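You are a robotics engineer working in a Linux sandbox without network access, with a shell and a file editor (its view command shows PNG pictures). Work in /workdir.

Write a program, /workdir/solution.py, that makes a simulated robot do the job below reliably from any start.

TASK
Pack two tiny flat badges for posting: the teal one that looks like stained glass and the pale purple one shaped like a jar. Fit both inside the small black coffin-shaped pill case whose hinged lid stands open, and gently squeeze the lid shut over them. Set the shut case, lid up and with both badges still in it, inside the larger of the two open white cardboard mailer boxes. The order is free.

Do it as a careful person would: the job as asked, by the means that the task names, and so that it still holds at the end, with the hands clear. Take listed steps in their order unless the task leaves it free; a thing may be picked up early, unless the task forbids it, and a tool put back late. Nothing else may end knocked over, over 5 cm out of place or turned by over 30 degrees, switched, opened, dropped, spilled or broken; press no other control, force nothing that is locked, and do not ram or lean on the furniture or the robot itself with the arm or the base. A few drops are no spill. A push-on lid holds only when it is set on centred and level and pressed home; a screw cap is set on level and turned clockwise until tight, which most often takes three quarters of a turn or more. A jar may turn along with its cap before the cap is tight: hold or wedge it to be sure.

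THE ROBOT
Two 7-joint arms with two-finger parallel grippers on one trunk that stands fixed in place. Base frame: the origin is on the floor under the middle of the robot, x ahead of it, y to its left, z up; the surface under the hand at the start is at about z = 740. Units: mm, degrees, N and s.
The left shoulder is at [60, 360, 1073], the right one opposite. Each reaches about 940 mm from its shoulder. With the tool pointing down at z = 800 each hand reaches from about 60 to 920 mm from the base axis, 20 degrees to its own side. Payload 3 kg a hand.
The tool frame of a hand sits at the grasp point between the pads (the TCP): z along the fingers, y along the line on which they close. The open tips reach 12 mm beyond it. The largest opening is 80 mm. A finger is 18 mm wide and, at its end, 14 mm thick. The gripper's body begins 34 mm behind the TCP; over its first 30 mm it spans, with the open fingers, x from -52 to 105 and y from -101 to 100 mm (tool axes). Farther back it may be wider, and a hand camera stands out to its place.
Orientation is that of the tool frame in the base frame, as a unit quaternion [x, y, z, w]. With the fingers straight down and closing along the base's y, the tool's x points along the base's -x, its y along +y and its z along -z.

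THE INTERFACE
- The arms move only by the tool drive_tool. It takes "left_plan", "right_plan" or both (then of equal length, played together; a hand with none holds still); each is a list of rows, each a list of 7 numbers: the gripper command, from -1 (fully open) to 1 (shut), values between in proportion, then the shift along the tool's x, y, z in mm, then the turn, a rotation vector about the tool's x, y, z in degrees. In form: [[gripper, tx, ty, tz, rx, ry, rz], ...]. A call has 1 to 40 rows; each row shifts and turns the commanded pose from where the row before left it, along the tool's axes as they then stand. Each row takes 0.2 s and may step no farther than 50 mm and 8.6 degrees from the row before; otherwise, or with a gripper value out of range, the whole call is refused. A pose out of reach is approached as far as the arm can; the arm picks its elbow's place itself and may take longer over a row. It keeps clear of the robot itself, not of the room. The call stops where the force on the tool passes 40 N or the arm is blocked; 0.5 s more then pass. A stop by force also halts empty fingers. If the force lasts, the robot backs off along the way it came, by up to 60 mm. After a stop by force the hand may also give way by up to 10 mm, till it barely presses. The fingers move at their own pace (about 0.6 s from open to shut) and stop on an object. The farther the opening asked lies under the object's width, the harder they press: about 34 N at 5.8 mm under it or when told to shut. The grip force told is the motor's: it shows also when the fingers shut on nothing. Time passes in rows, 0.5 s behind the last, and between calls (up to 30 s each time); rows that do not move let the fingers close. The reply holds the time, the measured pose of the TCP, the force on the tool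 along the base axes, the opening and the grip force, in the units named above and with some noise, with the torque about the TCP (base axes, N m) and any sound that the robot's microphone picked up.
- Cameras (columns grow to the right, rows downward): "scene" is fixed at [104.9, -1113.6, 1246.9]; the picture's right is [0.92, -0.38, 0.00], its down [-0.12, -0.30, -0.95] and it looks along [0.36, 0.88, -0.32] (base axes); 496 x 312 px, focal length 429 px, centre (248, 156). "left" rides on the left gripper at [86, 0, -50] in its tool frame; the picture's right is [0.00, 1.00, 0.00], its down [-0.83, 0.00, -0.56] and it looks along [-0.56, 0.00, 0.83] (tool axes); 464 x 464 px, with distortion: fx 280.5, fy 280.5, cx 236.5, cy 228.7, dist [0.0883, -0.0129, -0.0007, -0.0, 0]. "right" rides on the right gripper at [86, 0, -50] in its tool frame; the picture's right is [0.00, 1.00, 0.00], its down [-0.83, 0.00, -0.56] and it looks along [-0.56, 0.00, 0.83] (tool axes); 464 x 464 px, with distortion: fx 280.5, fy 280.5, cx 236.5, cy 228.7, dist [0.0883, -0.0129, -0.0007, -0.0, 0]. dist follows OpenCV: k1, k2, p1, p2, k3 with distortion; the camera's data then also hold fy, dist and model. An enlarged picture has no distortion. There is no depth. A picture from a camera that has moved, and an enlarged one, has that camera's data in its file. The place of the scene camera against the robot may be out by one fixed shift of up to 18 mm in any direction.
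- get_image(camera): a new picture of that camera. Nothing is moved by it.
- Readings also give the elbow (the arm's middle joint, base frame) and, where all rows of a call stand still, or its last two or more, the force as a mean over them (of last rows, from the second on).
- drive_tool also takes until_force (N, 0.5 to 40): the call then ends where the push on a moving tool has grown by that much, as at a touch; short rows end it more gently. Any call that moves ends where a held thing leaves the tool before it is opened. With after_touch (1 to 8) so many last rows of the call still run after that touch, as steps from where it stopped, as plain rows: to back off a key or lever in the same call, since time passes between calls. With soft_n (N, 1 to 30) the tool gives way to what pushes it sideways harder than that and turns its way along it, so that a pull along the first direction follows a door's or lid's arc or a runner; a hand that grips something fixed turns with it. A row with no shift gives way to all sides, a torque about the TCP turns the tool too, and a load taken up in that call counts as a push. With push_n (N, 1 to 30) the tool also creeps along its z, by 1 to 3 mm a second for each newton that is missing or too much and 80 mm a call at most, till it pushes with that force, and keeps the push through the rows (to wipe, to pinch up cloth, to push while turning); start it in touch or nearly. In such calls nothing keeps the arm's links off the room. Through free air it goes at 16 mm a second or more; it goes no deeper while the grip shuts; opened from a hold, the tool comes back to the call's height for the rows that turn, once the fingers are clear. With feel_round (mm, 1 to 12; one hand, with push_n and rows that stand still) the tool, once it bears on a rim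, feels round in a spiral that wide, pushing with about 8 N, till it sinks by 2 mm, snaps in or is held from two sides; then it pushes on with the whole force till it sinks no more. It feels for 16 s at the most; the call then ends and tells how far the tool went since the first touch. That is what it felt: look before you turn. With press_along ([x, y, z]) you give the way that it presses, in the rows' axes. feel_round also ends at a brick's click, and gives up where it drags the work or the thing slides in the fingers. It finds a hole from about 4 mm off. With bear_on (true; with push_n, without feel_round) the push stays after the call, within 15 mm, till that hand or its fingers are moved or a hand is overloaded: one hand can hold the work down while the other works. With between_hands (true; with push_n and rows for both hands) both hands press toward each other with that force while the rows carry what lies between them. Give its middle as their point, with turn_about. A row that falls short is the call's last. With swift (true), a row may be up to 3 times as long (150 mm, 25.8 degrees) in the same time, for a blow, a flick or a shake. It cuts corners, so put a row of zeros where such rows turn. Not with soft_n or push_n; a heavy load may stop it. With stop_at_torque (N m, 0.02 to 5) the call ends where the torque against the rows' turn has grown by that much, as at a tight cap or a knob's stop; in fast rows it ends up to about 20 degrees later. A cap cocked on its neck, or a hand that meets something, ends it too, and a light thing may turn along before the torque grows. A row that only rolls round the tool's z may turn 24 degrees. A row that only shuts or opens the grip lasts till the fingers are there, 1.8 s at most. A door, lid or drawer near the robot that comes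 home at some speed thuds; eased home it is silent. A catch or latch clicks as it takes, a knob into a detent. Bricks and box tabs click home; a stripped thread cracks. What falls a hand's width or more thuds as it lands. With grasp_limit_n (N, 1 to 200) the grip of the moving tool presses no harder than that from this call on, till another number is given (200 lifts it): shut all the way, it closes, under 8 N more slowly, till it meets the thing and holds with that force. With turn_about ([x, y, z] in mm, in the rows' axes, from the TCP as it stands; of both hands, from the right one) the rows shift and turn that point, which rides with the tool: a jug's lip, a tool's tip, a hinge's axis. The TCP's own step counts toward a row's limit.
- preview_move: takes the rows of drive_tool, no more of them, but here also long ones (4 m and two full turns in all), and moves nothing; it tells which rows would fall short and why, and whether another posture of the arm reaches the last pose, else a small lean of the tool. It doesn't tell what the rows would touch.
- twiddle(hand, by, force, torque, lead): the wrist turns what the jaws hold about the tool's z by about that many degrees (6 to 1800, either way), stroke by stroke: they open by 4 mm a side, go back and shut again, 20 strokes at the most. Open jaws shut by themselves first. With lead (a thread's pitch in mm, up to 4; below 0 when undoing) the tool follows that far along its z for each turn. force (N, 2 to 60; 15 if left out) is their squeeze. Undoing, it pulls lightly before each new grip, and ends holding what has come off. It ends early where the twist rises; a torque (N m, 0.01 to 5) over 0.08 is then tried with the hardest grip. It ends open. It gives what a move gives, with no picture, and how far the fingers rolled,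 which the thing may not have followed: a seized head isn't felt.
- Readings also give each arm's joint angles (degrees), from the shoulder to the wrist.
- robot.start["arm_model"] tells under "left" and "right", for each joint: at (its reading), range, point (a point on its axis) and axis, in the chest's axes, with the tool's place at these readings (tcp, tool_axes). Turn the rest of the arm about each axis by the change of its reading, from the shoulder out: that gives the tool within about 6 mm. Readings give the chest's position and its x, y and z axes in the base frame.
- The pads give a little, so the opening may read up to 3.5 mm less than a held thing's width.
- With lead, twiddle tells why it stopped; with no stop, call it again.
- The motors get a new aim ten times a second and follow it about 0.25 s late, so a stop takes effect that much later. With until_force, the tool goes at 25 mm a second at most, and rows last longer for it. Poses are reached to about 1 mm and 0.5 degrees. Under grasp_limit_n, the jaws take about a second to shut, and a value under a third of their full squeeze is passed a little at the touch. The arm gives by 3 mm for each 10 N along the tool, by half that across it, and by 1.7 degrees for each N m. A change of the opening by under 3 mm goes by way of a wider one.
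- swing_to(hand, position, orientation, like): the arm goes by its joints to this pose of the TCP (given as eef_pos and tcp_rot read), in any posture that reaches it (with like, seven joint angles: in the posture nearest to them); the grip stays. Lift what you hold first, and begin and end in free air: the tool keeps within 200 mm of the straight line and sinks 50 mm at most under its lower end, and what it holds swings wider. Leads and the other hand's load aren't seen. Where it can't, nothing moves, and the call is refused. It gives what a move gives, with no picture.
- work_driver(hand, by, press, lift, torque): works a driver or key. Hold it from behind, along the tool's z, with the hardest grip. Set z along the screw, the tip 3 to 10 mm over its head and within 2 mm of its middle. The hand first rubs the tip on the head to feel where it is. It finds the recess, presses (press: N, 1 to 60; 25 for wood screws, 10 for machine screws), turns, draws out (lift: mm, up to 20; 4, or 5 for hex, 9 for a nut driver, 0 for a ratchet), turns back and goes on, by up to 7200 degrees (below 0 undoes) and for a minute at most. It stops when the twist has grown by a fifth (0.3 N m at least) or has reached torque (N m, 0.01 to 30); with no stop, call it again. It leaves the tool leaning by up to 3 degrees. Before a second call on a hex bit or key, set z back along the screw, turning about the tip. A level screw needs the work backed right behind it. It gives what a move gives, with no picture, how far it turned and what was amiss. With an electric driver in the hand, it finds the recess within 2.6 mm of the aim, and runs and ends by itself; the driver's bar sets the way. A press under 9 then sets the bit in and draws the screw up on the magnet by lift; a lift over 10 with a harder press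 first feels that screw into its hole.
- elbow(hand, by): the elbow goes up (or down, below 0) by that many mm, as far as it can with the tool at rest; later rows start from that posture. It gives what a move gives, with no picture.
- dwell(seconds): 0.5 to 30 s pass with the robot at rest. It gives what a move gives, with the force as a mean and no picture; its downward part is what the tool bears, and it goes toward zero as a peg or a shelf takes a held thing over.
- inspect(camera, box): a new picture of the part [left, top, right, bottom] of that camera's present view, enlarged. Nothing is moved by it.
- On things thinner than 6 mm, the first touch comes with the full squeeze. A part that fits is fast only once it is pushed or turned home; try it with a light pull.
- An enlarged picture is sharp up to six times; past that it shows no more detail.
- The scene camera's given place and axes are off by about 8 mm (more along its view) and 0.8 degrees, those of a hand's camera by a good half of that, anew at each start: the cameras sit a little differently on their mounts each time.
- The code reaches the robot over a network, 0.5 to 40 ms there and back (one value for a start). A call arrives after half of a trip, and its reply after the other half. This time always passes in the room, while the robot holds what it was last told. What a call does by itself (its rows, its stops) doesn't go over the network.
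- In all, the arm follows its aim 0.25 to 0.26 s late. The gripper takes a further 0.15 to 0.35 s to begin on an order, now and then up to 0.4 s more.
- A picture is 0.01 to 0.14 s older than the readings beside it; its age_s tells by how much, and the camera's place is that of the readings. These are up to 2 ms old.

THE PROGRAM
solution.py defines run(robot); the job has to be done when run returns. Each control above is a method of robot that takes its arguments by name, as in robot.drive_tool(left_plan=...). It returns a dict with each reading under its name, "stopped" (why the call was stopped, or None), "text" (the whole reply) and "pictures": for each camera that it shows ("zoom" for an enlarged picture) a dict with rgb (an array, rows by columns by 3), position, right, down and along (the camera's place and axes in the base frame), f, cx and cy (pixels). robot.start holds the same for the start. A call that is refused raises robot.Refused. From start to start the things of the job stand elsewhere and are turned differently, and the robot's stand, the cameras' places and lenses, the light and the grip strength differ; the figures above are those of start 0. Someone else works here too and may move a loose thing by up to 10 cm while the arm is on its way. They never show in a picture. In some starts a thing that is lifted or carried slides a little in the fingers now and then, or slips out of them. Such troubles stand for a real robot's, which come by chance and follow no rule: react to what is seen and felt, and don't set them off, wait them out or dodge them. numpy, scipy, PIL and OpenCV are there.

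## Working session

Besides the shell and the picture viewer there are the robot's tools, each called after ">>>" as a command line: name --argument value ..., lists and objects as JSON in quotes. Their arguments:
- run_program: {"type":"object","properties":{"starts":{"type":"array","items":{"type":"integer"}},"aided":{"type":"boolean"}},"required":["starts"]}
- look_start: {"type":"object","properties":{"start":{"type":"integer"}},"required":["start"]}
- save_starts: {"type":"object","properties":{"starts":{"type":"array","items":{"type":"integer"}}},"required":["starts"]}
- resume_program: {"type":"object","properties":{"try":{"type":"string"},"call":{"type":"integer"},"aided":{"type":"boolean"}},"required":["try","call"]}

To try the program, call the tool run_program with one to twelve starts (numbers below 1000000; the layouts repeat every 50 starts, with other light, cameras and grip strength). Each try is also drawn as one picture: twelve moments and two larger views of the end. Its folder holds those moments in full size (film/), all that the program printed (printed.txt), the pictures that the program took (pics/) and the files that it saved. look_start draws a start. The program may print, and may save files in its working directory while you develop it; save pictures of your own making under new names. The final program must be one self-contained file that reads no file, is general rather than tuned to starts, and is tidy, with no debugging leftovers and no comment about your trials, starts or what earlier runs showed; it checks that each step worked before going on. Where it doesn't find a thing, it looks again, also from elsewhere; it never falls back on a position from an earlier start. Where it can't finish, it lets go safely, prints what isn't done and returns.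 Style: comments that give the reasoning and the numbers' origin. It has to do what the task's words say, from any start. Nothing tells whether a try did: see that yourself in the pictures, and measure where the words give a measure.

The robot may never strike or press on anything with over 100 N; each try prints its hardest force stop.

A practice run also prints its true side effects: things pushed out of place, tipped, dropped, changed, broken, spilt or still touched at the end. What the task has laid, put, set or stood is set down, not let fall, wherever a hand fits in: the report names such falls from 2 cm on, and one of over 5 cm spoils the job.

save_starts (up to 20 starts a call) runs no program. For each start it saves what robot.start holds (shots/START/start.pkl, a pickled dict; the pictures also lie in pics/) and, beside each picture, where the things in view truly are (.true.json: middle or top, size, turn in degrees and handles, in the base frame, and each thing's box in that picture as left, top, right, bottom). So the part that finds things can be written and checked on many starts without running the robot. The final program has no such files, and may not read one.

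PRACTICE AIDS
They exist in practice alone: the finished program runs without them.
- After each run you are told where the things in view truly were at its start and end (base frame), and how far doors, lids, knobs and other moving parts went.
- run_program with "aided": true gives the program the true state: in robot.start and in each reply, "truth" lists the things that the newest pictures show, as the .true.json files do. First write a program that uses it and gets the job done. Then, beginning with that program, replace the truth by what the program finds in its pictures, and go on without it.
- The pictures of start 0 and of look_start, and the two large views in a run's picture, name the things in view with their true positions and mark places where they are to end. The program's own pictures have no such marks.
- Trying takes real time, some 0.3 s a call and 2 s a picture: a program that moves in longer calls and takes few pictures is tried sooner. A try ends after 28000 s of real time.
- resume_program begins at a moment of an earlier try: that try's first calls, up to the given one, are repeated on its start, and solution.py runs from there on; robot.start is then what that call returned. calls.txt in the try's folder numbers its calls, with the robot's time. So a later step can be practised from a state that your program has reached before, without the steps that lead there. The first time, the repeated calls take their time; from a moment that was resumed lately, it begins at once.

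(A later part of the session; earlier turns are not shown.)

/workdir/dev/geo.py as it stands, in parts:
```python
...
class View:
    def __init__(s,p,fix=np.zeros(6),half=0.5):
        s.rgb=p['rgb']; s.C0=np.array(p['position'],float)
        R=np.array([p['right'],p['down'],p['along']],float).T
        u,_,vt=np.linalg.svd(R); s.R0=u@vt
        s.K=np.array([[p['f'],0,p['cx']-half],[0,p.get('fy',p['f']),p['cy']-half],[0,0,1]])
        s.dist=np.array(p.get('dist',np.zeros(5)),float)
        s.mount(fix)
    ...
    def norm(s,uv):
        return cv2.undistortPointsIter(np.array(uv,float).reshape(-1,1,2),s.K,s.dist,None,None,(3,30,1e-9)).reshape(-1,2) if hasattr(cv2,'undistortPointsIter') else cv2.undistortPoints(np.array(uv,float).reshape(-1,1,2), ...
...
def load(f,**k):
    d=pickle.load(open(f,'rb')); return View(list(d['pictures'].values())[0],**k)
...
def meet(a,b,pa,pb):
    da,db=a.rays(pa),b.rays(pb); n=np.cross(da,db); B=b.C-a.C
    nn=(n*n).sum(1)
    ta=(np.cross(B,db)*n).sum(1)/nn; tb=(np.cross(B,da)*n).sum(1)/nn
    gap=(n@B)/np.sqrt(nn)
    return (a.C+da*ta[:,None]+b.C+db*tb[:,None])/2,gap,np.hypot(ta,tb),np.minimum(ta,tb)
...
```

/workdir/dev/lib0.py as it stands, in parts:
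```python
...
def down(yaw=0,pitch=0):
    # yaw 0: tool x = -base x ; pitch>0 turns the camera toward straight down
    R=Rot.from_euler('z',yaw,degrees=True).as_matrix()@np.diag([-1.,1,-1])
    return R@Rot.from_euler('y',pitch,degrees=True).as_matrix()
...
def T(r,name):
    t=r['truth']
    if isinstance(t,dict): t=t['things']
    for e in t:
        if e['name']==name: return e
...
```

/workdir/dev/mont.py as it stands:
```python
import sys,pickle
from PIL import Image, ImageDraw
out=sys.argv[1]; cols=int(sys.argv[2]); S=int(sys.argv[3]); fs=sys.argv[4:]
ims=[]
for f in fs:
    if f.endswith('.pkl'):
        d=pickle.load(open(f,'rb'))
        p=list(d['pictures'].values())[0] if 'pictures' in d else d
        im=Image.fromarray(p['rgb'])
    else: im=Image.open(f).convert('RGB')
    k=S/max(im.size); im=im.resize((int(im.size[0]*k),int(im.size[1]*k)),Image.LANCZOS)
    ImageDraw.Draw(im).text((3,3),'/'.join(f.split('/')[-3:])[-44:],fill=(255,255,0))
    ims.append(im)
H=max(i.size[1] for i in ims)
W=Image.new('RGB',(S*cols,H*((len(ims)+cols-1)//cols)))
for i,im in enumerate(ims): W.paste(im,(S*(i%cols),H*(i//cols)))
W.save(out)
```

View /workdir/tmp/m.png

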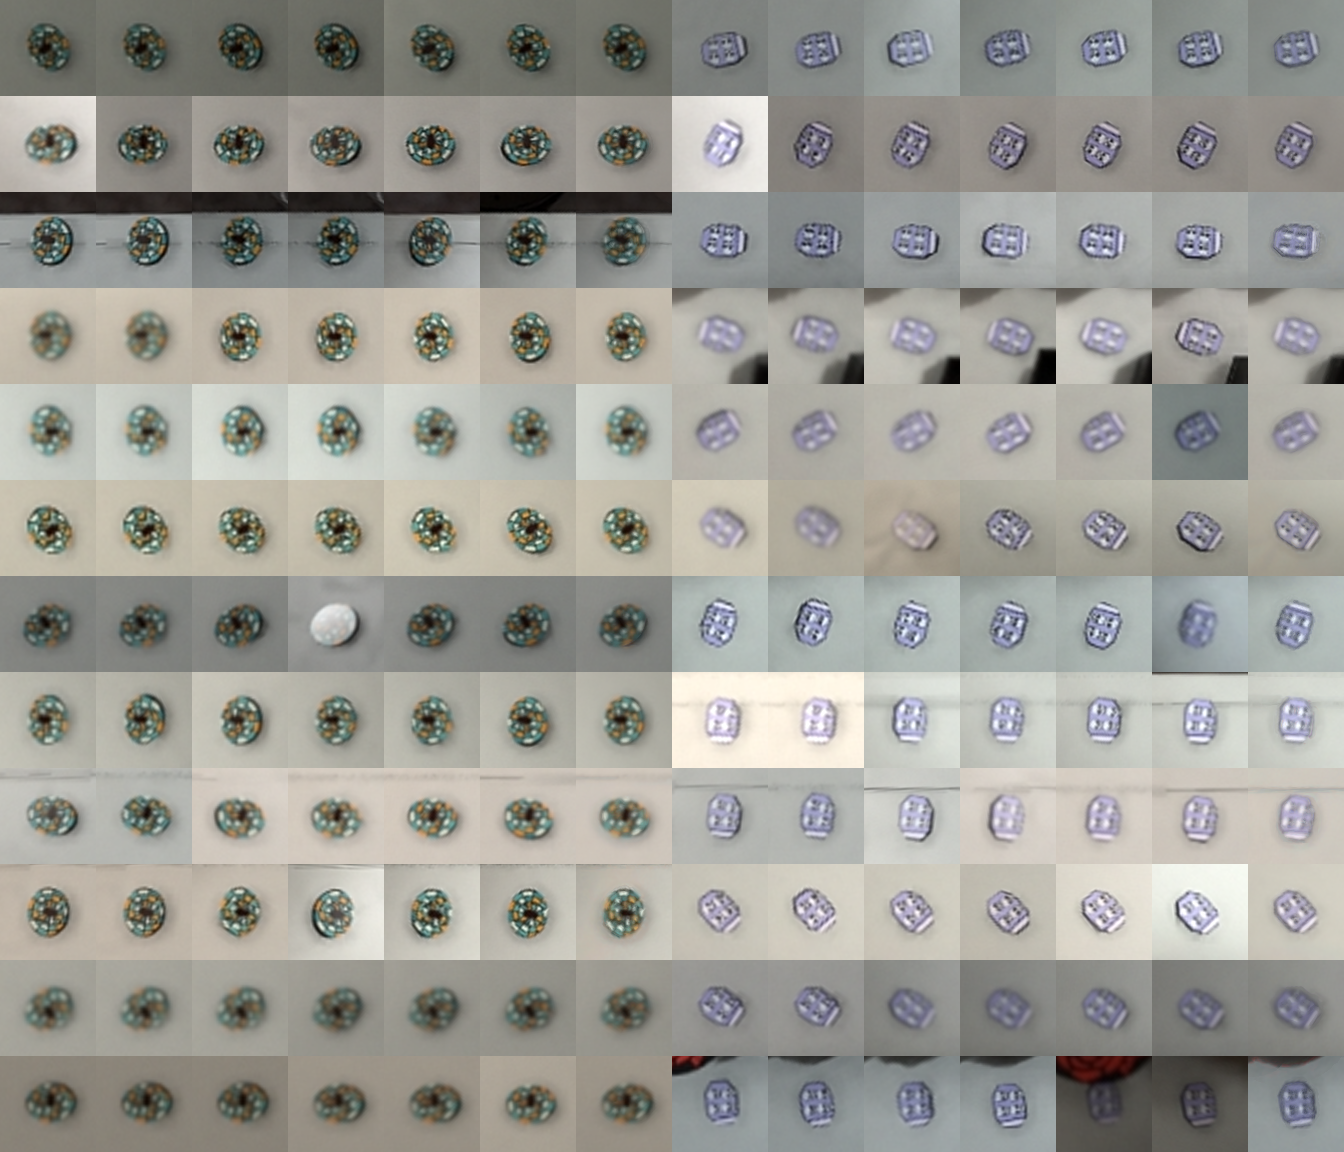

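```bash
cd /workdir && ls runs/006_start0 runs/007_start1 runs/005_start1 runs/004_start0 | tr '\n' ' '; python3 dev/mont.py tmp/m.png 4 350 $(ls runs/006_start0/*.pkl | head -12)
```

```text
runs/004_start0: calls.txt film film.png l0.pkl l1.pkl l2.pkl l2z.pkl l3.pkl l4.pkl pics printed.txt r0.pkl r1.pkl r1z.pkl r2.pkl r2z.pkl s0.pkl solution.py  runs/005_start1: b0.pkl c0.pkl c1.pkl c1z.pkl c2.pkl c2z.pkl c3.pkl c3z.pkl c4.pkl c4z.pkl calls.txt film film.png h0.pkl h0z.pkl h1.pkl h1z.pkl h2.pkl h2z.pkl h3.pkl h3z.pkl h4.pkl h4z.pkl j0.pkl j1.pkl j1z.pkl pics printed.txt solution.py st0.pkl st1.pkl st2.pkl st3.pkl  runs/006_start0: a.pkl az.pkl b.pkl bz.pkl c.pkl calls.txt cz.pkl d.pkl e.pkl ez.pkl f.pkl film film.png fz.pkl g110.pkl g15.pkl g30.pkl g50.pkl g70.pkl g90.pkl h.pkl i.pkl iz.pkl pics printed.txt solution.py  runs/007_start1: a.pkl b.pkl c.pkl calls.txt d.pkl e.pkl f.pkl film film.png fz.pkl pics printed.txt s.pkl solution.py 
```

View /workdir/tmp/m.png

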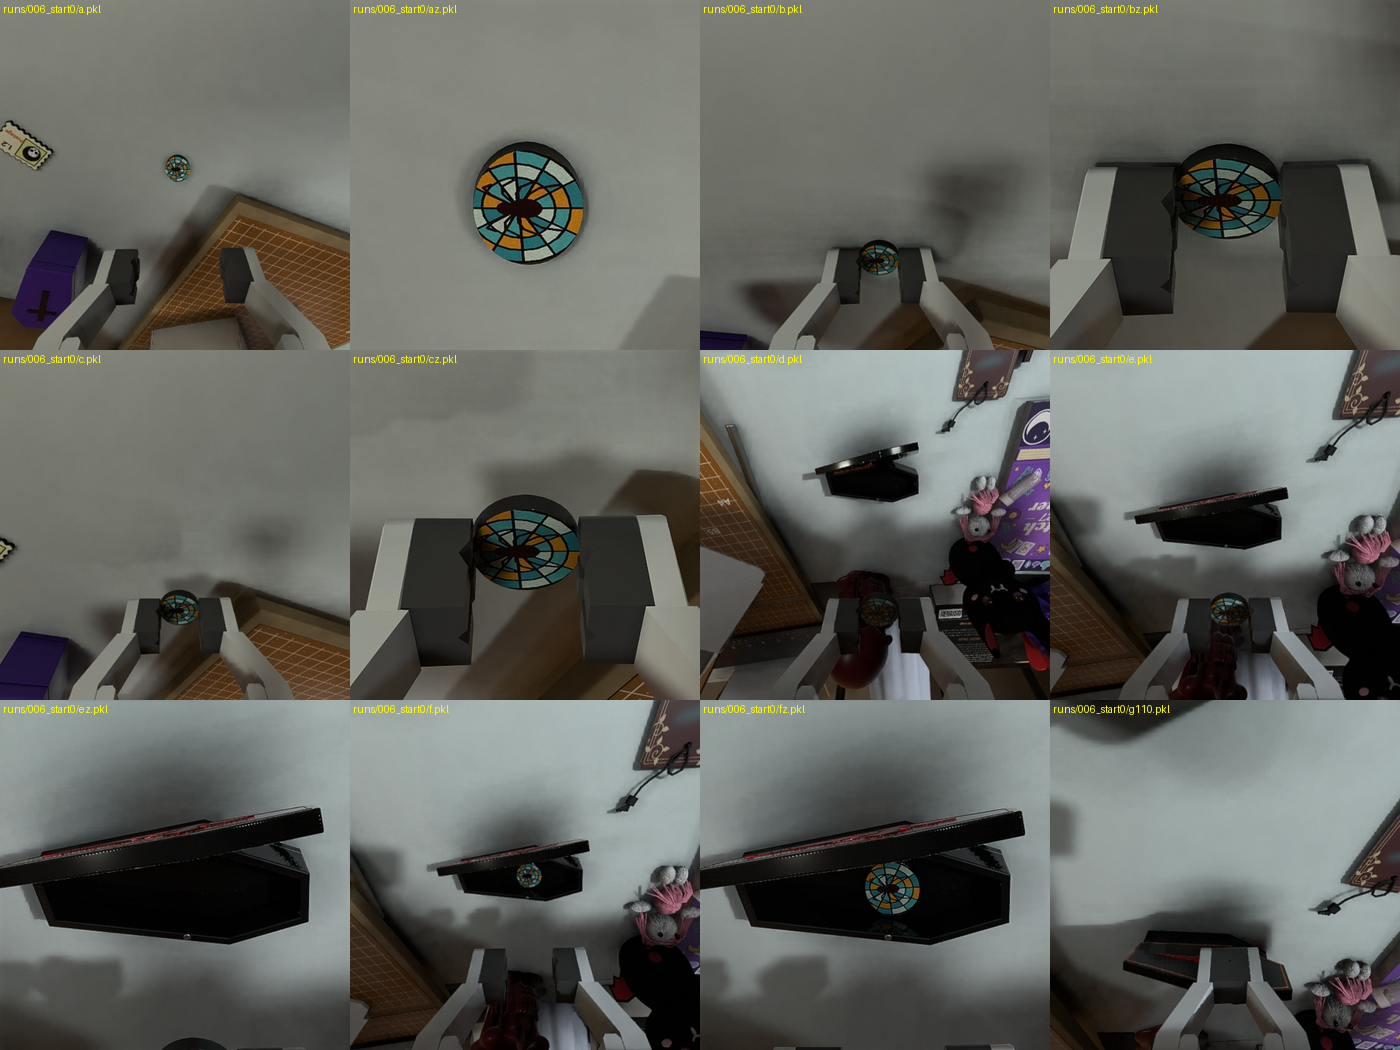

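```bash
cd /workdir && python3 - <<'E'
import pickle,numpy as np
from scipy.spatial.transform import Rotation as Rot
A=[]
for s in range(40):
    d=pickle.load(open(f'shots/{s}/start.pkl','rb'))
    for h in ('left','right'):
        p=d['pictures'][h]; R=Rot.from_quat(d[h+'_tcp_rot']).as_matrix()
        A.append(np.r_[R.T@(p['position']-np.array(d[h+'_eef_pos'])),R.T@p['along'],p['f'],p['cx'],p['cy'],p['dist'][:2],p['rgb'].shape[:2], d[h+'_eef_pos']])
A=np.array(A); np.set_printoptions(suppress=True,precision=3,linewidth=200); print(A.min(0));print(A.max(0))
E
mkdir -p src && cat > src/a_view.py <<'E'
"""Pack two badges into the coffin pill case, shut it and set it into the large white mailer.

Both hand cameras first look the table over. Those pictures calibrate the cameras and give a
height map, against which every pose of a hand is checked. Each thing is measured again from
close by just before it is touched, and each step is checked before the next one begins.
Lengths are in mm, angles in degrees, forces in N.
"""
import itertools

import cv2
import numpy as np
from scipy import ndimage
from scipy.optimize import least_squares
from scipy.spatial.transform import Rotation

TABLE = 740.0  # given; a touch with the fingertips has the last word
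UP = np.array([0.0, 0.0, 1.0])


class Stuck(Exception):
    """A step cannot be done as things stand; the text says why."""


# ---------------------------------------------------------------- geometry


def turn(axis, degrees):
    return Rotation.from_euler(axis, degrees, degrees=True).as_matrix()


def heading(yaw):
    return np.array([np.cos(np.radians(yaw)), np.sin(np.radians(yaw)), 0.0])


def bearing(vector):
    return float(np.degrees(np.arctan2(vector[1], vector[0])))


def wrapped(degrees, period=360.0):
    return (degrees + period / 2) % period - period / 2


def pointing_down(yaw, pitch=0.0, roll=0.0):
    """Tool axes with the fingers down. At yaw 0 they close along the base's y and the camera
    is on the robot's side; a pitch of 34 makes the camera look straight down."""
    return turn("z", yaw) @ np.diag([-1.0, 1.0, -1.0]) @ turn("y", pitch) @ turn("x", roll)


def placed(points, spot):
    """Points given in the frame of a thing that stands at spot = (x, y, yaw), in the base frame."""
    return np.asarray(points, float) @ turn("z", spot[2]).T + [spot[0], spot[1], 0.0]


def prism(outline, low, high):
    return np.array([(x, y, z) for z in (low, high) for x, y in outline], float)


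def block(xs, ys, zs):
    return np.array(list(itertools.product(xs, ys, zs)), float)


# The hand in its tool frame, from the given sizes and from pictures of it.
TIP = 12.3  # the fingertips lie this far beyond the TCP
PAD = 14.6  # thickness of a finger's end
CAMERA_AT = np.array([86.0, 0.0, -50.0])
CAMERA_ALONG = np.array([-0.563, 0.0, 0.826])


def finger_blocks(gap):
    """Each finger as two blocks (x, y and z ranges): its end, and the wider part behind it."""
    return [
        ((-wide, wide), (side * gap / 2, side * (gap / 2 + thick)), zs)
        for side in (-1, 1)
        for wide, thick, zs in ((8.8, PAD, (-5.0, TIP)), (11.0, 26.0, (-34.0, -5.0)))
    ]


def hand_blocks(gap):
    body = ((-21, 21), (-101, 101), (-103, -34))
    motor = ((-52, -21), (-16, 16), (-80, -44))
    camera = ((21, 111), (-13, 13), (-82, -42))
    return finger_blocks(gap) + [body, motor, camera]


# ---------------------------------------------------------------- pictures


class Grid:
    """Square cells on a level plane: rows run along x, columns along y."""

    def __init__(self, low, high, cell):
        self.cell = cell
        self.first = np.array(low[:2], float) + cell / 2
        self.shape = tuple(int(round((b - a) / cell)) for a, b in zip(low[:2], high[:2]))

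    @classmethod
    def around(cls, middle, reach, cell):
        return cls(np.array(middle[:2]) - reach, np.array(middle[:2]) + reach, cell)

    def index(self, points):
        return (np.asarray(points)[..., :2] - self.first) / self.cell

    def point(self, index):
        return self.first + np.asarray(index, float) * self.cell

    def read(self, layer, points):
        index = np.clip(np.rint(self.index(points)).astype(int), 0, np.array(self.shape) - 1)
        return layer[index[..., 0], index[..., 1]]

    def covered(self, parts):
        """The cells under convex parts."""
        mask = np.zeros(self.shape, np.uint8)
        for part in parts:
            corners = np.rint(self.index(part)[:, ::-1] * 16).astype(np.int32)
            cv2.fillConvexPoly(mask, cv2.convexHull(corners), 1, shift=4)
        return mask > 0


class View:
    """A picture of a hand camera, undistorted, with the place that it was taken from."""

    def __init__(self, picture, mount, tcp, axes, gap):
        self.tcp, self.axes, self.gap = tcp, axes, gap
        self.told_place = np.array(picture["position"], float)
        told_axes = np.column_stack([picture[key] for key in ("right", "down", "along")])
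        self.told_axes = Rotation.from_matrix(told_axes).as_matrix()
        # The given centre counts from the picture's edge, OpenCV's from the first pixel's middle.
        self.lens = np.array([[picture["f"], 0, picture["cx"] - 0.5],
                              [0, picture.get("fy", picture["f"]), picture["cy"] - 0.5],
                              [0, 0, 1]])
        self.size = picture["rgb"].shape[1::-1]
        maps = cv2.initUndistortRectifyMap(self.lens, np.array(picture.get("dist", [0.0] * 5)),
                                           None, self.lens, self.size, cv2.CV_32FC1)
        self.rgb = cv2.remap(picture["rgb"], *maps, cv2.INTER_CUBIC, borderMode=cv2.BORDER_REPLICATE)
        self.grey = self.rgb.mean(axis=2, dtype=np.float32)
        self.framed = cv2.remap(np.ones(self.grey.shape, np.uint8), *maps, cv2.INTER_NEAREST) > 0
        self.remount(mount)
        self.mask_fingers()

    def remount(self, mount):
        """mount: how the camera truly sits, as a shift and a turn in its own axes."""
        self.place = self.told_place + self.told_axes @ mount[:3]
        self.look = self.told_axes @ Rotation.from_rotvec(mount[3:], degrees=True).as_matrix()

    def mask_fingers(self):
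        self.clear = self.framed.copy()
        for ranges in finger_blocks(self.gap):
            self.hide(block(*ranges))

    def hide(self, tool_points):
        """Leave out the pixels behind a convex thing that rides with the tool, and 2 mm round it."""
        points = (tool_points[:, None] + block(*[(-2, 2)] * 3)).reshape(-1, 3)
        corners = np.rint(self.project(points @ self.axes.T + self.tcp)).astype(np.int32)
        self.clear &= cv2.fillConvexPoly(np.zeros(self.clear.shape, np.uint8),
                                         cv2.convexHull(corners), 1) == 0

    def project(self, points):
        seen = (np.asarray(points, float) - self.place) @ self.look @ self.lens.T
        return seen[..., :2] / np.maximum(seen[..., 2:], 1.0)

    def rays(self, pixels):
        rays = np.column_stack([pixels, np.ones(len(pixels))]) @ np.linalg.inv(self.lens).T @ self.look.T
        return rays / np.linalg.norm(rays, axis=1, keepdims=True)

    def shadow(self, points, z):
        """Where points seem to lie on the level z, seen from here."""
        rays = np.asarray(points, float) - self.place
        return self.place + rays * (z - self.place[2]) / rays[:, 2:]

    def shows(self, points):
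        columns, rows = np.rint(self.project(np.atleast_2d(points))).astype(int).T
        inside = (columns >= 0) & (rows >= 0) & (columns < self.size[0]) & (rows < self.size[1])
        return inside & self.clear[rows * inside, columns * inside]

    def mm_per_pixel(self, point):
        return float((np.asarray(point) - self.place) @ self.look[:, 2]) / self.lens[0, 0]

    def plane(self, grid, z, axes=np.eye(3), origin=np.zeros(3)):
        """The homography from the cells of grid, on the level z of some frame, to pixels."""
        cells = np.array([[0, grid.cell, grid.first[0]], [grid.cell, 0, grid.first[1]], [0, 0, z]])
        cells = axes @ cells
        cells[:, 2] += origin - self.place
        return self.lens @ self.look.T @ cells

    def flatten(self, layer, grid, z, outside=0, how=cv2.INTER_LINEAR, **frame):
        """A layer of this picture as it would look from straight above if all lay on level z."""
        return cv2.warpPerspective(layer, self.plane(grid, z, **frame), grid.shape[::-1],
                                   flags=how | cv2.WARP_INVERSE_MAP, borderValue=(outside,) * 4)

    def flat_clear(self, grid, z):
        return self.flatten(self.clear.astype(np.uint8), grid, z, how=cv2.INTER_NEAREST) > 0


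def blurred(layer, sigma):
    return cv2.GaussianBlur(np.asarray(layer, np.float32), (0, 0), sigma)


def disc(radius):
    return cv2.getStructuringElement(cv2.MORPH_ELLIPSE, (2 * int(round(radius)) + 1,) * 2)


def grown(mask, radius):
    return cv2.dilate(mask.astype(np.uint8), disc(radius)) > 0


def calibrate(views):
    """The true mount of a hand camera, which is off by up to 11 mm: the one with which the
    rays through matching spots of its pictures meet. None if the pictures share too little."""
    sift = cv2.SIFT_create(nfeatures=900, contrastThreshold=0.02, enable_precise_upscale=True)
    found = [sift.detectAndCompute(view.grey.astype(np.uint8), view.clear.astype(np.uint8))
             for view in views]
    pairs = []
    for i, j in itertools.combinations(range(len(views)), 2):
        if min(len(found[i][0]), len(found[j][0])) > 5:
            matches = [best for best, second in cv2.BFMatcher().knnMatch(found[i][1], found[j][1], k=2)
                       if best.distance < 0.75 * second.distance]
            if len(matches) > 5:
                pairs.append((views[i], np.array([found[i][0][m.queryIdx].pt for m in matches]),
                              views[j], np.array([found[j][0][m.trainIdx].pt for m in matches])))

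    def misses(mount):
        """By how many pixels each two rays miss each other, and at what height."""
        for view in views:
            view.remount(mount)
        miss, height = [np.zeros(0)], [np.zeros(0)]
        for a, pixels_a, b, pixels_b in pairs:
            ray_a, ray_b, base = a.rays(pixels_a), b.rays(pixels_b), b.place - a.place
            across = np.cross(ray_a, ray_b)
            square = np.maximum((across ** 2).sum(axis=1), 1e-12)
            far_a = (np.cross(base, ray_b) * across).sum(axis=1) / square
            far_b = (np.cross(base, ray_a) * across).sum(axis=1) / square
            miss.append(across @ base / np.sqrt(square) / np.hypot(far_a, far_b) * a.lens[0, 0])
            height.append(a.place[2] + ray_a[:, 2] * far_a)
        return np.concatenate(miss), np.concatenate(height)

    mount = np.zeros(6)
    pull = np.array([0.05] * 3 + [0.4] * 3)  # weakly toward the told mount
    for gate, noise in ((20.0, 3.0), (3.0, 0.5), (1.2, 0.3)):
        miss, height = misses(mount)
        good = (np.abs(miss) < gate) & (height > TABLE - 20) & (height < TABLE + 160)
        if good.sum() < 80:
            return None
        mount = least_squares(lambda m: np.r_[misses(m)[0][good], m * pull], mount,
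                              loss="cauchy", f_scale=noise).x
    for view in views:
        view.remount(mount)
        view.mask_fingers()
    return mount


def outline_of(view, parts, common):
    """Points all along the outline of convex parts in a picture: of what they cover together,
    or of what they have in common. Gives the mix of the parts' corners that makes each point,
    and the outward direction there."""
    corners = view.project(np.vstack(parts))
    starts = np.cumsum([0] + [len(part) for part in parts])
    hulls = [start + cv2.convexHull(corners[start:end].astype(np.float32), returnPoints=False).ravel()
             for start, end in zip(starts, starts[1:])]
    sides = []
    for hull in hulls:
        step = corners[np.roll(hull, -1)] - corners[hull]
        length = np.maximum(np.linalg.norm(step, axis=1), 1e-9)
        sides.append((length, step[:, ::-1] * [1, -1] / length[:, None]))
    spacing = max(1.5, sum(length.sum() for length, _ in sides) / 260)
    mixes, normals = [], []
    for own, (hull, (length, outward)) in enumerate(zip(hulls, sides)):
        along = np.arange(spacing / 2, length.sum(), spacing)
        side = np.searchsorted(np.cumsum(length), along)
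        share = 1 - (np.cumsum(length)[side] - along) / length[side]
        mix = np.zeros((len(side), len(corners)))
        mix[np.arange(len(side)), hull[side]] = 1 - share
        mix[np.arange(len(side)), np.roll(hull, -1)[side]] += share
        keep = np.ones(len(side), bool)
        for other in set(range(len(parts))) - {own}:
            beyond = (((mix @ corners)[:, None] - corners[hulls[other]]) * sides[other][1]).sum(axis=2)
            keep &= beyond.max(axis=1) < 0 if common else beyond.max(axis=1) > 0
        mixes.append(mix[keep])
        normals.append(outward[side][keep])
    return np.vstack(mixes), np.vstack(normals)


def fit_outline(parts_at, start, trust, views, shade, step, reaches, common=False):
    """Move a model until its outline lies on the pictures' edges.

    parts_at(values) gives the model's convex parts; trust tells how far each value may be off
    at the start. shade(view) is a layer that falls by at least step from inside the outline to
    outside it. reaches (mm) are how far to look for that edge, round by round. Gives the values
    and the share of the outline that has such an edge within 0.8 mm (or 1.2 pixels) of it.
    """
    start, trust = np.array(start, float), np.array(trust, float)
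    values, support = start.copy(), 0.0
    layers = [blurred(shade(view), max(0.6, view.lens[0, 0] / 900)) for view in views]
    for reach in reaches:
        parts = parts_at(values)
        corners = np.vstack(parts)
        edges, count = [], 0
        for view, layer in zip(views, layers):
            mix, normal = outline_of(view, parts, common)
            shown = view.shows(mix @ corners)
            if shown.sum() < 10:
                continue
            mix, normal = mix[shown], normal[shown]
            scale = view.mm_per_pixel(corners.mean(axis=0))
            pace = max(0.5, 0.2 / scale)  # pixels between samples; a fall is taken over 6 of them
            half = int(np.ceil(max(reach / scale, 2.0) / pace))
            offsets = pace * np.arange(-half - 3, half + 4)
            pixels = view.project(mix @ corners)
            lines = (pixels[:, None] + offsets[:, None] * normal[:, None]).astype(np.float32)
            profile = cv2.remap(layer, lines, None, cv2.INTER_LINEAR, borderMode=cv2.BORDER_REPLICATE)
            fall = profile[:, :-6] - profile[:, 6:]
            peak = np.clip(fall.argmax(axis=1), 1, 2 * half - 1)
            before, at, after = (fall[np.arange(len(peak)), peak + k] for k in (-1, 0, 1))
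            fine = np.clip((after - before) / np.maximum(4 * at - 2 * (before + after), 1e-6), -1, 1)
            target = pixels + (pace * (peak - half + fine))[:, None] * normal
            good = at > step
            edges.append((view, mix[good], normal[good], target[good], scale / max(0.8, 1.2 * scale)))
            count += len(good)
        if not count:
            return values, 0.0

        def misses(trial):
            points = np.vstack(parts_at(trial))
            return np.concatenate([((view.project(mix @ points) - target) * normal).sum(axis=1) * unit
                                   for view, mix, normal, target, unit in edges])

        values = least_squares(lambda v: np.r_[misses(v), 0.3 * (v - start) / trust], values,
                               loss="cauchy", f_scale=max(0.4, reach / 4), max_nfev=12).x
        support = (np.abs(misses(values)) < 1).sum() / count
    return values, support
E
cat > src/b_map.py <<'E'


# ---------------------------------------------------------------- the height map


def table_coloured(view):
    """Pixels that may show the bare table: its grey, in light or shade, under any colour cast."""
    rgb = blurred(view.rgb, 1.0) + 4
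    grey = rgb.mean(axis=2)
    bright = np.percentile(grey[view.clear], 90)
    tint = np.log(rgb / grey[..., None])
    pale = view.clear & (grey > 0.5 * bright) & (grey < 250) & (np.abs(tint).max(axis=2) < 0.2)
    cast = np.median(tint[pale], axis=0) if pale.sum() > 500 else np.zeros(3)
    neutral = (np.abs(tint - cast).max(axis=2) < 0.11) | (rgb.min(axis=2) > 235)
    return neutral & (grey > 0.25 * bright)


class HeightMap:
    """How high things stand on the table, and where it is bare.

    Where the pictures, laid on a level, agree in their fine detail, a surface lies on that level.
    Space in front of such a surface, or in front of table-coloured pixels, is free. All else is
    taken as solid, so plain dark things come out too large rather than too small.
    """

    grid = Grid((240, -600), (960, 420), 2.0)  # all of the table that the arms reach
    levels = np.arange(TABLE - 2, TABLE + 160, 3.0)

    def __init__(self, views):
        grid, levels = self.grid, self.levels
        agreement = self.agreement(views)
        depths, votes, seen = [], 0, 0
        for view in views:
            coloured = table_coloured(view)
            best = np.full(view.grey.shape, 0.15, np.float32)
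            depth = np.where(coloured, TABLE, 2000).astype(np.float32)
            for z, layer in zip(levels, agreement):
                score = cv2.warpPerspective(layer, view.plane(grid, z), view.size)
                depth[score > best] = z
                best = np.maximum(best, score)
            depths.append(np.where(view.clear, depth, np.float32(3000)))
            clear = view.flat_clear(grid, TABLE)
            votes = votes + clear * view.flatten(coloured.astype(np.float32), grid, TABLE + 1)
            seen = seen + clear
        bare = votes > np.maximum(0.4 * seen, 1.5)
        # Nothing stands between the robot and the table's front edge.
        front = np.argmax(bare.sum(axis=1) > 0.35 * np.maximum((seen > 1).sum(axis=1), 100)) + 3

        self.top = np.full(grid.shape, TABLE, np.float32)
        self.edges = np.zeros_like(agreement)
        below = np.ones(grid.shape, bool)
        for k, z in enumerate(levels[1:], 1):
            free, watched = np.zeros((2, *grid.shape), np.uint8)
            for view, depth in zip(views, depths):
                behind = view.flatten(depth, grid, z, 3000, cv2.INTER_NEAREST)
                free += behind < z - 3.1
                watched += behind < 3000
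            solid = free < np.maximum(1, 0.3 * watched)
            solid[:front] = False
            self.edges[k] = np.maximum(agreement[k], 0) * solid
            # What neither shows detail nor rests on something is a blind spot in mid-air.
            below = solid & (grown(below, 1) | (agreement[k] > 0.15))
            self.top[below] = z
        self.bare = bare & (self.top < TABLE + 5)
        self.bare[:front] = False

    def agreement(self, views):
        """For each level and cell, the mean correlation of all pairs of pictures, less what
        so few pictures would reach by chance."""
        details = []
        for view in views:
            log = np.log(blurred(view.rgb, 0.7) + 25)
            grey = log.mean(axis=2)
            detail = np.dstack([grey, (log[..., 0] - log[..., 2]) / 2, log[..., 1] - grey])
            usable = ~grown(~view.clear, 6)
            details.append(np.dstack([detail - blurred(detail, 3.0), usable]).astype(np.float32))
        layers = []
        for z in self.levels:
            total = np.zeros((*self.grid.shape, 3), np.float32)
            own, count = np.zeros((2, *self.grid.shape), np.float32)
            for view, detail in zip(views, details):
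                flat = view.flatten(detail, self.grid, z)
                usable, flat = flat[..., 3] > 0.99, flat[..., :3]
                power = np.einsum("ijk,ijk->ij", flat, flat)
                gain = usable / np.sqrt(blurred(power, 1.8) + 0.03 ** 2)  # 0.03 is above the grain
                total += flat * gain[..., None]
                own += power * gain ** 2
                count += usable
            mean = (np.einsum("ijk,ijk->ij", total, total) - own) / np.maximum(count * (count - 1), 1)
            layers.append(blurred(mean, 1.8) * (count >= 3) - 0.7 / np.maximum(count, 1))
        return np.array(layers, np.float32)
E
cat > dev/off.py <<'E'
import sys,pickle,time,glob,os,warnings
warnings.simplefilter('ignore')
exec(''.join(open(f).read() for f in sorted(glob.glob('/workdir/src/*.py'))))
np.set_printoptions(suppress=True,precision=2,linewidth=200)
CT=np.array([[0,1,0],[-.8265,0,-.5629],[-.5629,0,.8265]]).T
STARTS=(0,2,4,9,12,13,16,17,21,29,34,39)
def mk(r,mount=np.zeros(6),gap=80):
    p=list(r['pictures'].values())[0]
    R=Rotation.from_matrix(np.column_stack([p['right'],p['down'],p['along']])@CT.T).as_matrix()
    return View(p,mount,p['position']-R@CAMERA_AT,R,gap)
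cal=pickle.load(open('/workdir/tmp/cal.pkl','rb'))
def views(s):
    d=pickle.load(open(f'/workdir/runs/008_start{s}/survey.pkl','rb'))
    return [mk(r,cal[s,h]) for h in ('left','right') for r in d[h]],d
def tr(d,name):
    for r in d['left']+d['right']:
        for e in r['truth']:
            if e['name']==name: return e
def col(a,lo,hi):
    m=np.isnan(a); o=cv2.applyColorMap(np.clip(np.nan_to_num((a-lo)/(hi-lo))*255,0,255).astype(np.uint8),cv2.COLORMAP_TURBO)[...,::-1].copy(); o[m]=0; return o
def show(rows,k=1,f='/workdir/tmp/m.png'):
    im=np.vstack([np.hstack([np.clip(i,0,255).astype(np.uint8) for i in r]) for r in rows])
    cv2.imwrite(f,cv2.resize(im,None,fx=k,fy=k,interpolation=cv2.INTER_NEAREST if k>=1 else cv2.INTER_AREA)[...,::-1])
def draw(v,parts,common=False,im=None,c=(255,255,0)):
    im=v.rgb.copy() if im is None else im
    mix,n=outline_of(v,parts,common)
    for u in v.project(mix@np.vstack(parts)):
        if 0<=u[0]<im.shape[1]-1 and 0<=u[1]<im.shape[0]-1: im[int(round(u[1])),int(round(u[0]))]=c
    return im
E
cat > dev/t1.py <<'E'
exec(open('/workdir/dev/off.py').read())
R=[]
for s in STARTS:
    V,d=views(s); t=time.time()
    if s in (0,39): print(calibrate([mk(r) for r in d['right']]),cal[s,'right'],calibrate([mk(r) for r in d['left']]),cal[s,'left'])
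    m=HeightMap(V); print(s,time.time()-t)
    pickle.dump(m.__dict__,open(f'tmp/map{s}.pkl','wb'))
    im=col(m.top,735,880); im[m.bare]=90; R.append(im)
show([R[i:i+3] for i in range(0,12,3)],.95)
v=V[3]; show([[np.where(v.clear[...,None],v.rgb,v.rgb//2+[100,0,0])]],1,'tmp/m1.png')
E
python3 dev/t1.py
```

```text
[  85.4     -0.7    -50.4     -0.563   -0.002    0.826  280.5    236.5    228.7      0.088   -0.013  464.     464.     442.2   -326.3   1004.2  ]
[  87.5      0.7    -49.      -0.561    0.002    0.828  280.5    236.5    228.7      0.088   -0.013  464.     464.     655.6    381.6   1112.5  ]
[-0.75 -4.52 -6.15 -0.14  0.33  0.58] [-0.75 -4.69 -5.84 -0.15  0.32  0.59] [ 0.21  2.19  9.03 -0.22  0.03 -0.08] [ 0.24  2.27  8.94 -0.21  0.03 -0.09]
0 8.842387199401855
2 6.515906095504761
4 6.394742012023926
9 6.389322996139526
12 6.315874814987183
13 6.4770612716674805
16 6.111222982406616
17 6.106547832489014
21 6.227719068527222
29 6.038022041320801
34 6.452990770339966
[ 6.14  2.72  9.92 -0.26  0.59  0.07] [ 5.86  2.79  9.78 -0.26  0.62  0.08] [-6.42  0.54 -0.62 -0.1  -0.04 -0.38] [-6.34  0.58 -0.61 -0.1  -0.05 -0.38]
39 8.219494581222534
```

View /workdir/tmp/m.png

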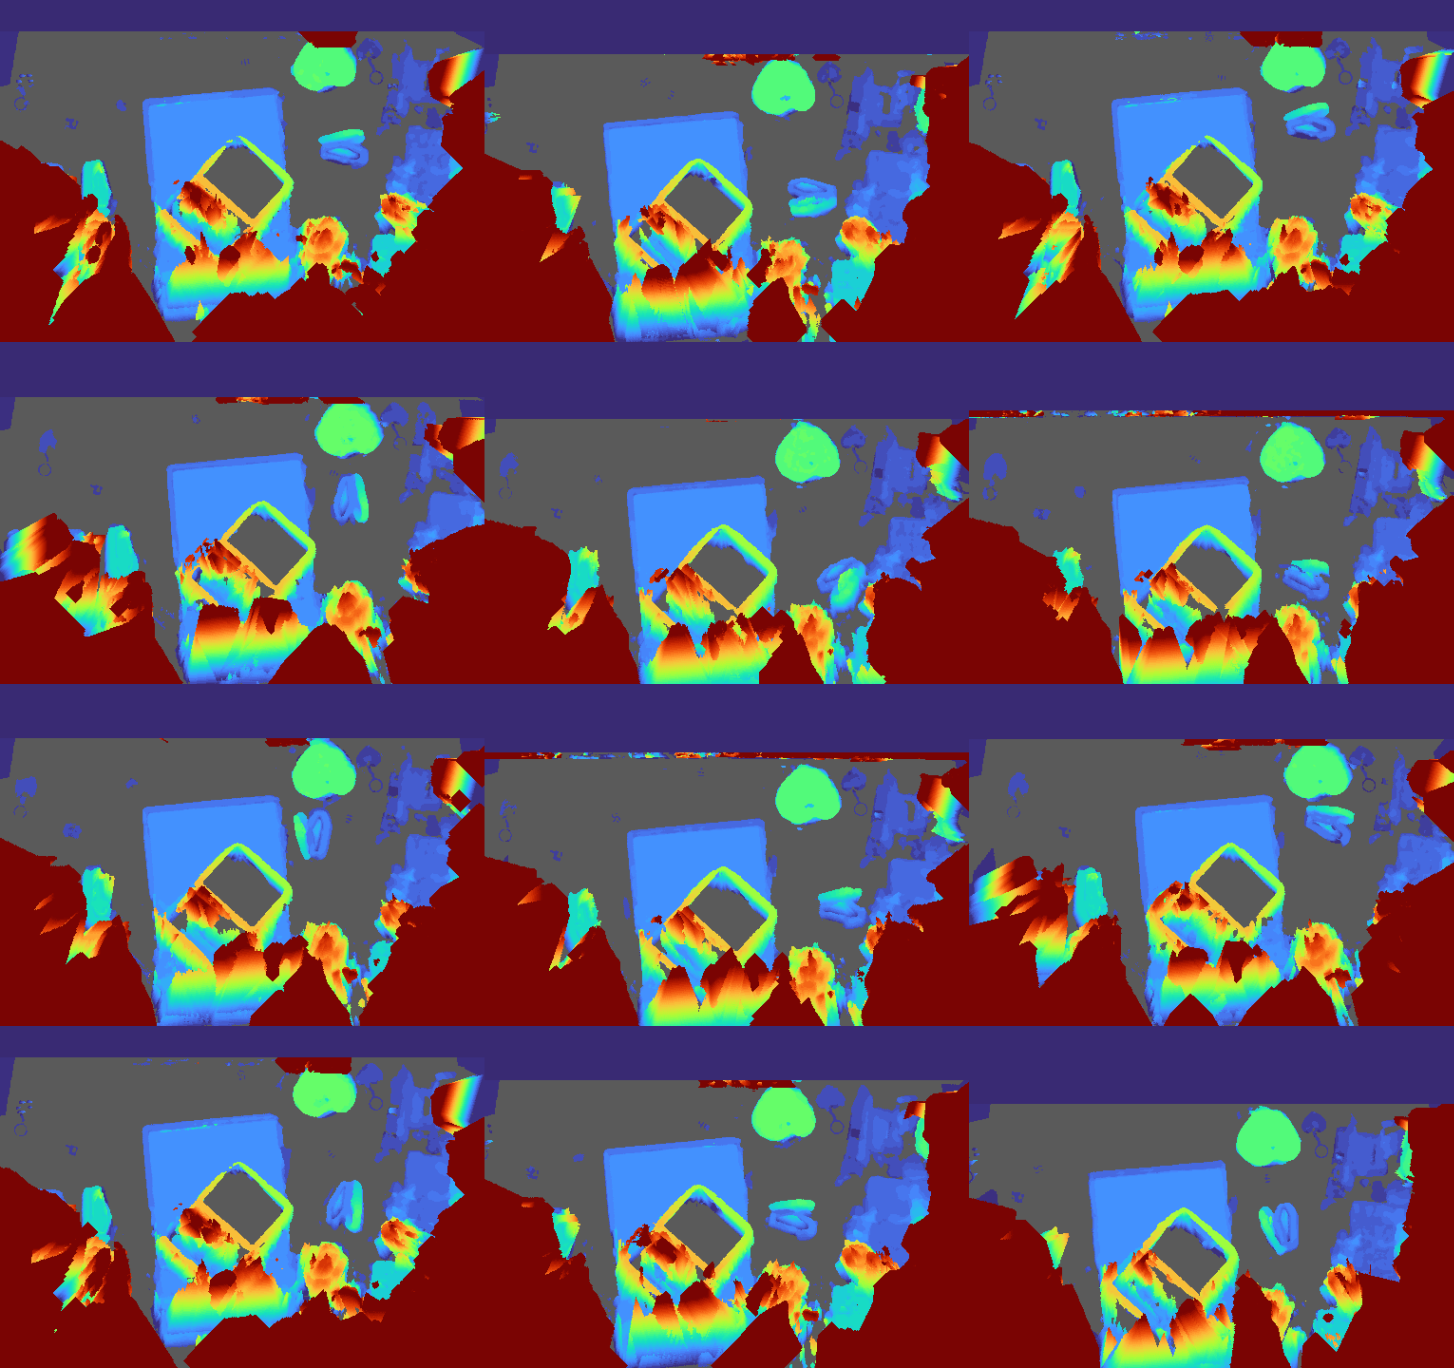

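View /workdir/tmp/m1.png

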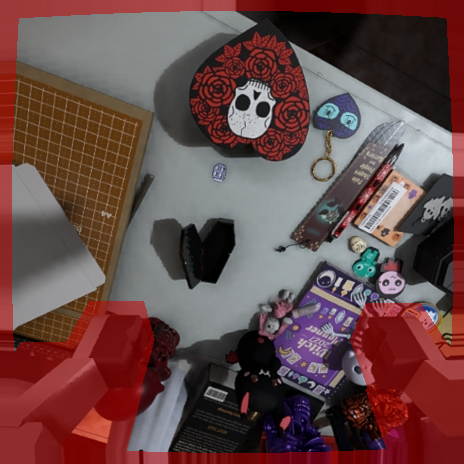

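```bash
cd /workdir && cat > src/c_find.py <<'E'


# ---------------------------------------------------------------- the pill case

# Measured by triangulation from close pictures. In the case's frame +y points to the coffin's
# head and +x to its front, the side with the catch; the hinge runs along the back of the leg.
CASE_OUTLINE = np.array([(-10.3, -46.1), (10.3, -44.1), (19.9, 19.3),
                         (10.0, 46.2), (-10.0, 44.0), (-21.9, 10.6)])
CASE_CAVITY = np.array([(-7.9, -43.4), (7.7, -41.6), (17.3, 19.1),
                        (8.1, 43.5), (-8.2, 41.6), (-19.3, 10.4)])
CASE_FLOOR, CASE_RIM, CASE_TOP = TABLE + 3.0, TABLE + 15.3, TABLE + 20.5
HINGE_AT, HINGE_AXIS = np.array([-12.0, -38.1, TABLE + 15.8]), heading(101.6)
LID_OPEN = 115.0  # the hinge's stop


def case_parts(case):
    """The corners of the tray and of the lid; case is (x, y, yaw, angle of the lid)."""
    swing = Rotation.from_rotvec(-case[3] * HINGE_AXIS, degrees=True).as_matrix()
    lid = (prism(CASE_OUTLINE, CASE_RIM + 0.2, CASE_TOP) - HINGE_AT) @ swing.T + HINGE_AT
    return [placed(prism(CASE_OUTLINE, TABLE, CASE_RIM), case), placed(lid, case)]


def darkness(view):
    return -np.log(view.grey + 20)


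def fit_case(views, guess, reaches=(6, 3, 1.5)):
    """The case's place from its black outline, which is at least 1.3 times darker than the
    table next to it even in shade, and the share of that outline that the pictures bear out."""
    return fit_outline(case_parts, guess, (8, 8, 8, 4), views, darkness, np.log(1.3), reaches)


def nearest_views(views, point, count):
    showing = [view for view in views if view.shows(point + block((-40, 40), (-40, 40), [0])).all()]
    return sorted(showing, key=lambda view: np.linalg.norm(view.place - point))[:count]


def match_case(views, middle, reach, lids):
    """The place within reach of middle where the case's silhouette stands out best."""
    cell, half = 2.0, 90
    grid, stamp = Grid.around(middle, reach + half, cell), Grid.around(middle, half, cell)
    layers = []
    for view in views:
        layer, clear = view.flatten(darkness(view), grid, CASE_RIM), view.flat_clear(grid, CASE_RIM)
        layers.append(np.where(clear, layer - np.percentile(layer[clear], 70), 0).astype(np.float32))
    best = (-np.inf, None)
    for lid, yaw in itertools.product(lids, range(0, 360, 10)):
        parts, total = case_parts((middle[0], middle[1], yaw, lid)), 0
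        for view, layer in zip(views, layers):
            inside = stamp.covered([view.shadow(part, CASE_RIM) for part in parts])
            ring = grown(inside, 4) & ~inside
            pattern = (inside / inside.sum() - ring / ring.sum()).astype(np.float32)
            total = total + cv2.matchTemplate(layer, pattern, cv2.TM_CCORR)
        if total.max() > best[0]:
            shift = np.array(np.unravel_index(total.argmax(), total.shape)) * cell - reach
            best = (total.max(), (middle[0] + shift[0], middle[1] + shift[1], yaw, lid))
    return best[1]


def find_case(views, lids, near=None):
    """The case anywhere in these pictures, or within 120 mm of near; None if it is not there."""
    grid = HeightMap.grid if near is None else Grid.around(near, 120, 2.0)
    total, count = 0, 0
    for view in views:
        clear = view.flat_clear(grid, CASE_RIM)
        layer = darkness(view)
        total = total + clear * view.flatten(layer - np.median(layer[view.clear]), grid, CASE_RIM)
        count = count + clear
    dark = total / np.maximum(count, 1)
    # A dark patch some 50 mm across, with lighter surroundings.
    patch = (blurred(dark, 6) - blurred(dark, 20)) * (count >= min(3, len(views)))
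    peaks = np.argwhere((patch == ndimage.maximum_filter(patch, 25)) & (patch > 0.1))
    best = (0.6, None)
    for peak in sorted(peaks, key=lambda p: -patch[tuple(p)])[:8]:
        middle = np.r_[grid.point(peak), CASE_RIM]
        close = nearest_views(views, middle, 4)
        if close:
            case, support = fit_case(close, match_case(close, middle, 44, lids), (9, 5, 3, 1.5))
            if support > best[0]:
                best = (support, case)
    return best[1]


# ---------------------------------------------------------------- the mailer

# The larger mailer's inside, from close pictures. The smaller one is only 62 wide and 30 deep.
BOX_LENGTH, BOX_WIDTH, BOX_DEPTH = 156.0, 102.0, 66.0
BOX_FLAP = 46.0  # length of the dust flaps on its short walls


def rectangle(length, width, z):
    return np.array([(-1, -1, 0), (1, -1, 0), (1, 1, 0), (-1, 1, 0)]) * [length / 2, width / 2, 0] + z * UP


def box_parts(box):
    """The floor and the inner edge of the rim; box is (x, y, yaw, z of the floor, z of the rim)."""
    return [placed(rectangle(BOX_LENGTH, BOX_WIDTH, z), box) for z in box[3:5]]


def brownness(view):
    rgb = view.rgb.astype(np.float32) + 12
    return np.log(rgb[..., 0] / rgb[..., 2])


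def fit_box(views, guess, reaches=(8, 4, 2, 1.5), trust=3):
    """The box's place from what shows of its brown floor between its white walls."""
    return fit_outline(box_parts, guess, (8, 8, 5, trust, trust), views, brownness, 0.15, reaches,
                       common=True)


def find_box(views, heights):
    """The large mailer: a rim of its size in the height map, white, round a brown floor."""
    grid = heights.grid
    levels = (heights.levels > TABLE + BOX_DEPTH - 6) & (heights.levels < TABLE + BOX_DEPTH + 45)
    edges, zs = heights.edges[levels], heights.levels[levels]
    stamp, guesses = Grid.around((0, 0), 101, grid.cell), []
    for yaw in range(0, 180, 3):
        outer, inner = (stamp.covered([placed(rectangle(BOX_LENGTH + more, BOX_WIDTH + more, 0), (0, 0, yaw))])
                        for more in (6, -4))
        rim = (outer & ~inner).astype(np.float32)
        score = cv2.filter2D(edges.max(axis=0), -1, rim / rim.sum(), borderType=cv2.BORDER_CONSTANT)
        for peak in np.argwhere((score == ndimage.maximum_filter(score, 21)) & (score > 0.1)):
            guesses.append((score[tuple(peak)], *grid.point(peak), yaw, np.argwhere(rim) + peak - 50))
    tried, best = [], (0.5, None)
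    for _, x, y, yaw, cells in sorted(guesses, key=lambda guess: -guess[0]):
        if len(tried) == 8 or any(np.hypot(x - a, y - b) < 15 and abs(wrapped(yaw - c, 180)) < 15
                                  for a, b, c in tried):
            continue
        tried.append((x, y, yaw))
        rows, columns = np.clip(cells, 0, np.array(grid.shape) - 1).T
        rim = zs[edges[:, rows, columns].sum(axis=1).argmax()]
        close = nearest_views(views, np.array([x, y, rim]), 4)
        if close:
            box, support = fit_box(close, (x, y, yaw, rim - BOX_DEPTH, rim))
            if support > best[0]:
                best = (support, box)
    return best[1]
E
cat > dev/t2.py <<'E'
exec(open('/workdir/dev/off.py').read())
R=[]
for s in STARTS:
    V,d=views(s); t=time.time()
    c=find_case(V,(LID_OPEN,)); t1=time.time()-t; T=tr(d,'hinged pill case')
    m=HeightMap.__new__(HeightMap); m.__dict__.update(pickle.load(open(f'tmp/map{s}.pkl','rb')))
    t=time.time(); b=find_box(V,m); t2=time.time()-t; TB=tr(d,'large white mailer box')
    cv=nearest_views(V,np.r_[c[:2],755],4)
    print(s,'case',c,np.r_[turn('z',-c[2])[:2,:2]@(c[:2]-T['centre'][:2]),wrapped(c[2]-T['yaw'])],round(fit_case(cv,c)[1],2),round(t1,1),'box',b, None if b is None else (b[:2]-TB['top'][:2],round(fit_box(nearest_views(V,np.r_[b[:2],828],4),b)[1],2)),round(t2,1))
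    pickle.dump((c,b),open(f'tmp/found{s}.pkl','wb'))
E
python3 dev/t2.py
```

```text
0 case [563.95 121.87  -5.31 116.47] [-0.03 -0.14 -6.31] 0.68 1.0 box [ 700.67 -160.14   47.67  762.77  827.55] (array([0.67, 0.86]), np.float64(0.88)) 1.1
2 case [638.39  85.54 173.57 112.05] [-2.42  0.18 -6.43] 0.66 1.2 box [ 750.47 -210.28   47.76  764.28  828.97] (array([0.47, 0.72]), np.float64(0.84)) 1.0
4 case [510.86 116.43   1.17 116.88] [-0.13  0.43 -6.83] 0.76 1.0 box [ 700.61 -160.44   47.56  763.12  827.96] (array([0.61, 0.56]), np.float64(0.98)) 1.0
9 case [571.27 125.75 263.04 113.8 ] [-1.9   1.05 -6.96] 0.7 0.9 box [ 751.1  -109.49   47.56  762.84  827.95] (array([1.1 , 1.51]), np.float64(0.87)) 1.1Traceback (most recent call last):
  File "/workdir/dev/t2.py", line 8, in <module>
    cv=nearest_views(V,np.r_[c[:2],755],4)
                             ~^^^^
TypeError: 'NoneType' object is not subscriptable
```

```bash
cd /workdir && cat > dev/t3.py <<'E'
exec(open('/workdir/dev/off.py').read())
R=[]
for s in (12,2,0):
    V,d=views(s); T=tr(d,'hinged pill case'); p=np.r_[T['centre'][:2],755]
    cv=nearest_views(V,p,4)
    print(match_case(cv,p,44,(115,)),T['centre'],T['yaw']-7,tr(d,'pill case lid')['now'])
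    c,sup=fit_case(cv,(p[0],p[1],T['yaw']-7,115)); print(c,sup)
    row=[]
    for v in cv:
        u=v.project(p); k=3; h=58
        im=cv2.warpAffine(v.rgb,np.array([[k,0,-k*(u[0]-h)],[0,k,-k*(u[1]-h)]]),(2*h*k,2*h*k),flags=cv2.INTER_CUBIC)
        im=(255*(im/255.)**.6).astype(np.uint8)
        parts=case_parts(c); mix,n=outline_of(v,parts,False)
        for q in (v.project(mix@np.vstack(parts))-u+h)*k: cv2.circle(im,(int(round(q[0])),int(round(q[1]))),0,(255,255,0),-1)
        row.append(im)
    R.append(row)
show(R)
E
python3 dev/t3.py
```

```text
(np.float64(726.0), np.float64(141.0), 220, 115) [724.0, 143.0, 748.0] -146.0 115.0
[ 724.25  144.79 -144.72  113.12] 0.6009070294784581
(np.float64(638.0), np.float64(86.0), 170, 115) [636.0, 86.0, 748.0] 173.0 115.0
[638.4   85.57 173.55 112.03] 0.657439446366782
(np.float64(566.0), np.float64(122.0), 0, 115) [564.0, 122.0, 748.0] -6.0 115.0
[563.96 121.87  -5.31 116.48] 0.676214196762142
```

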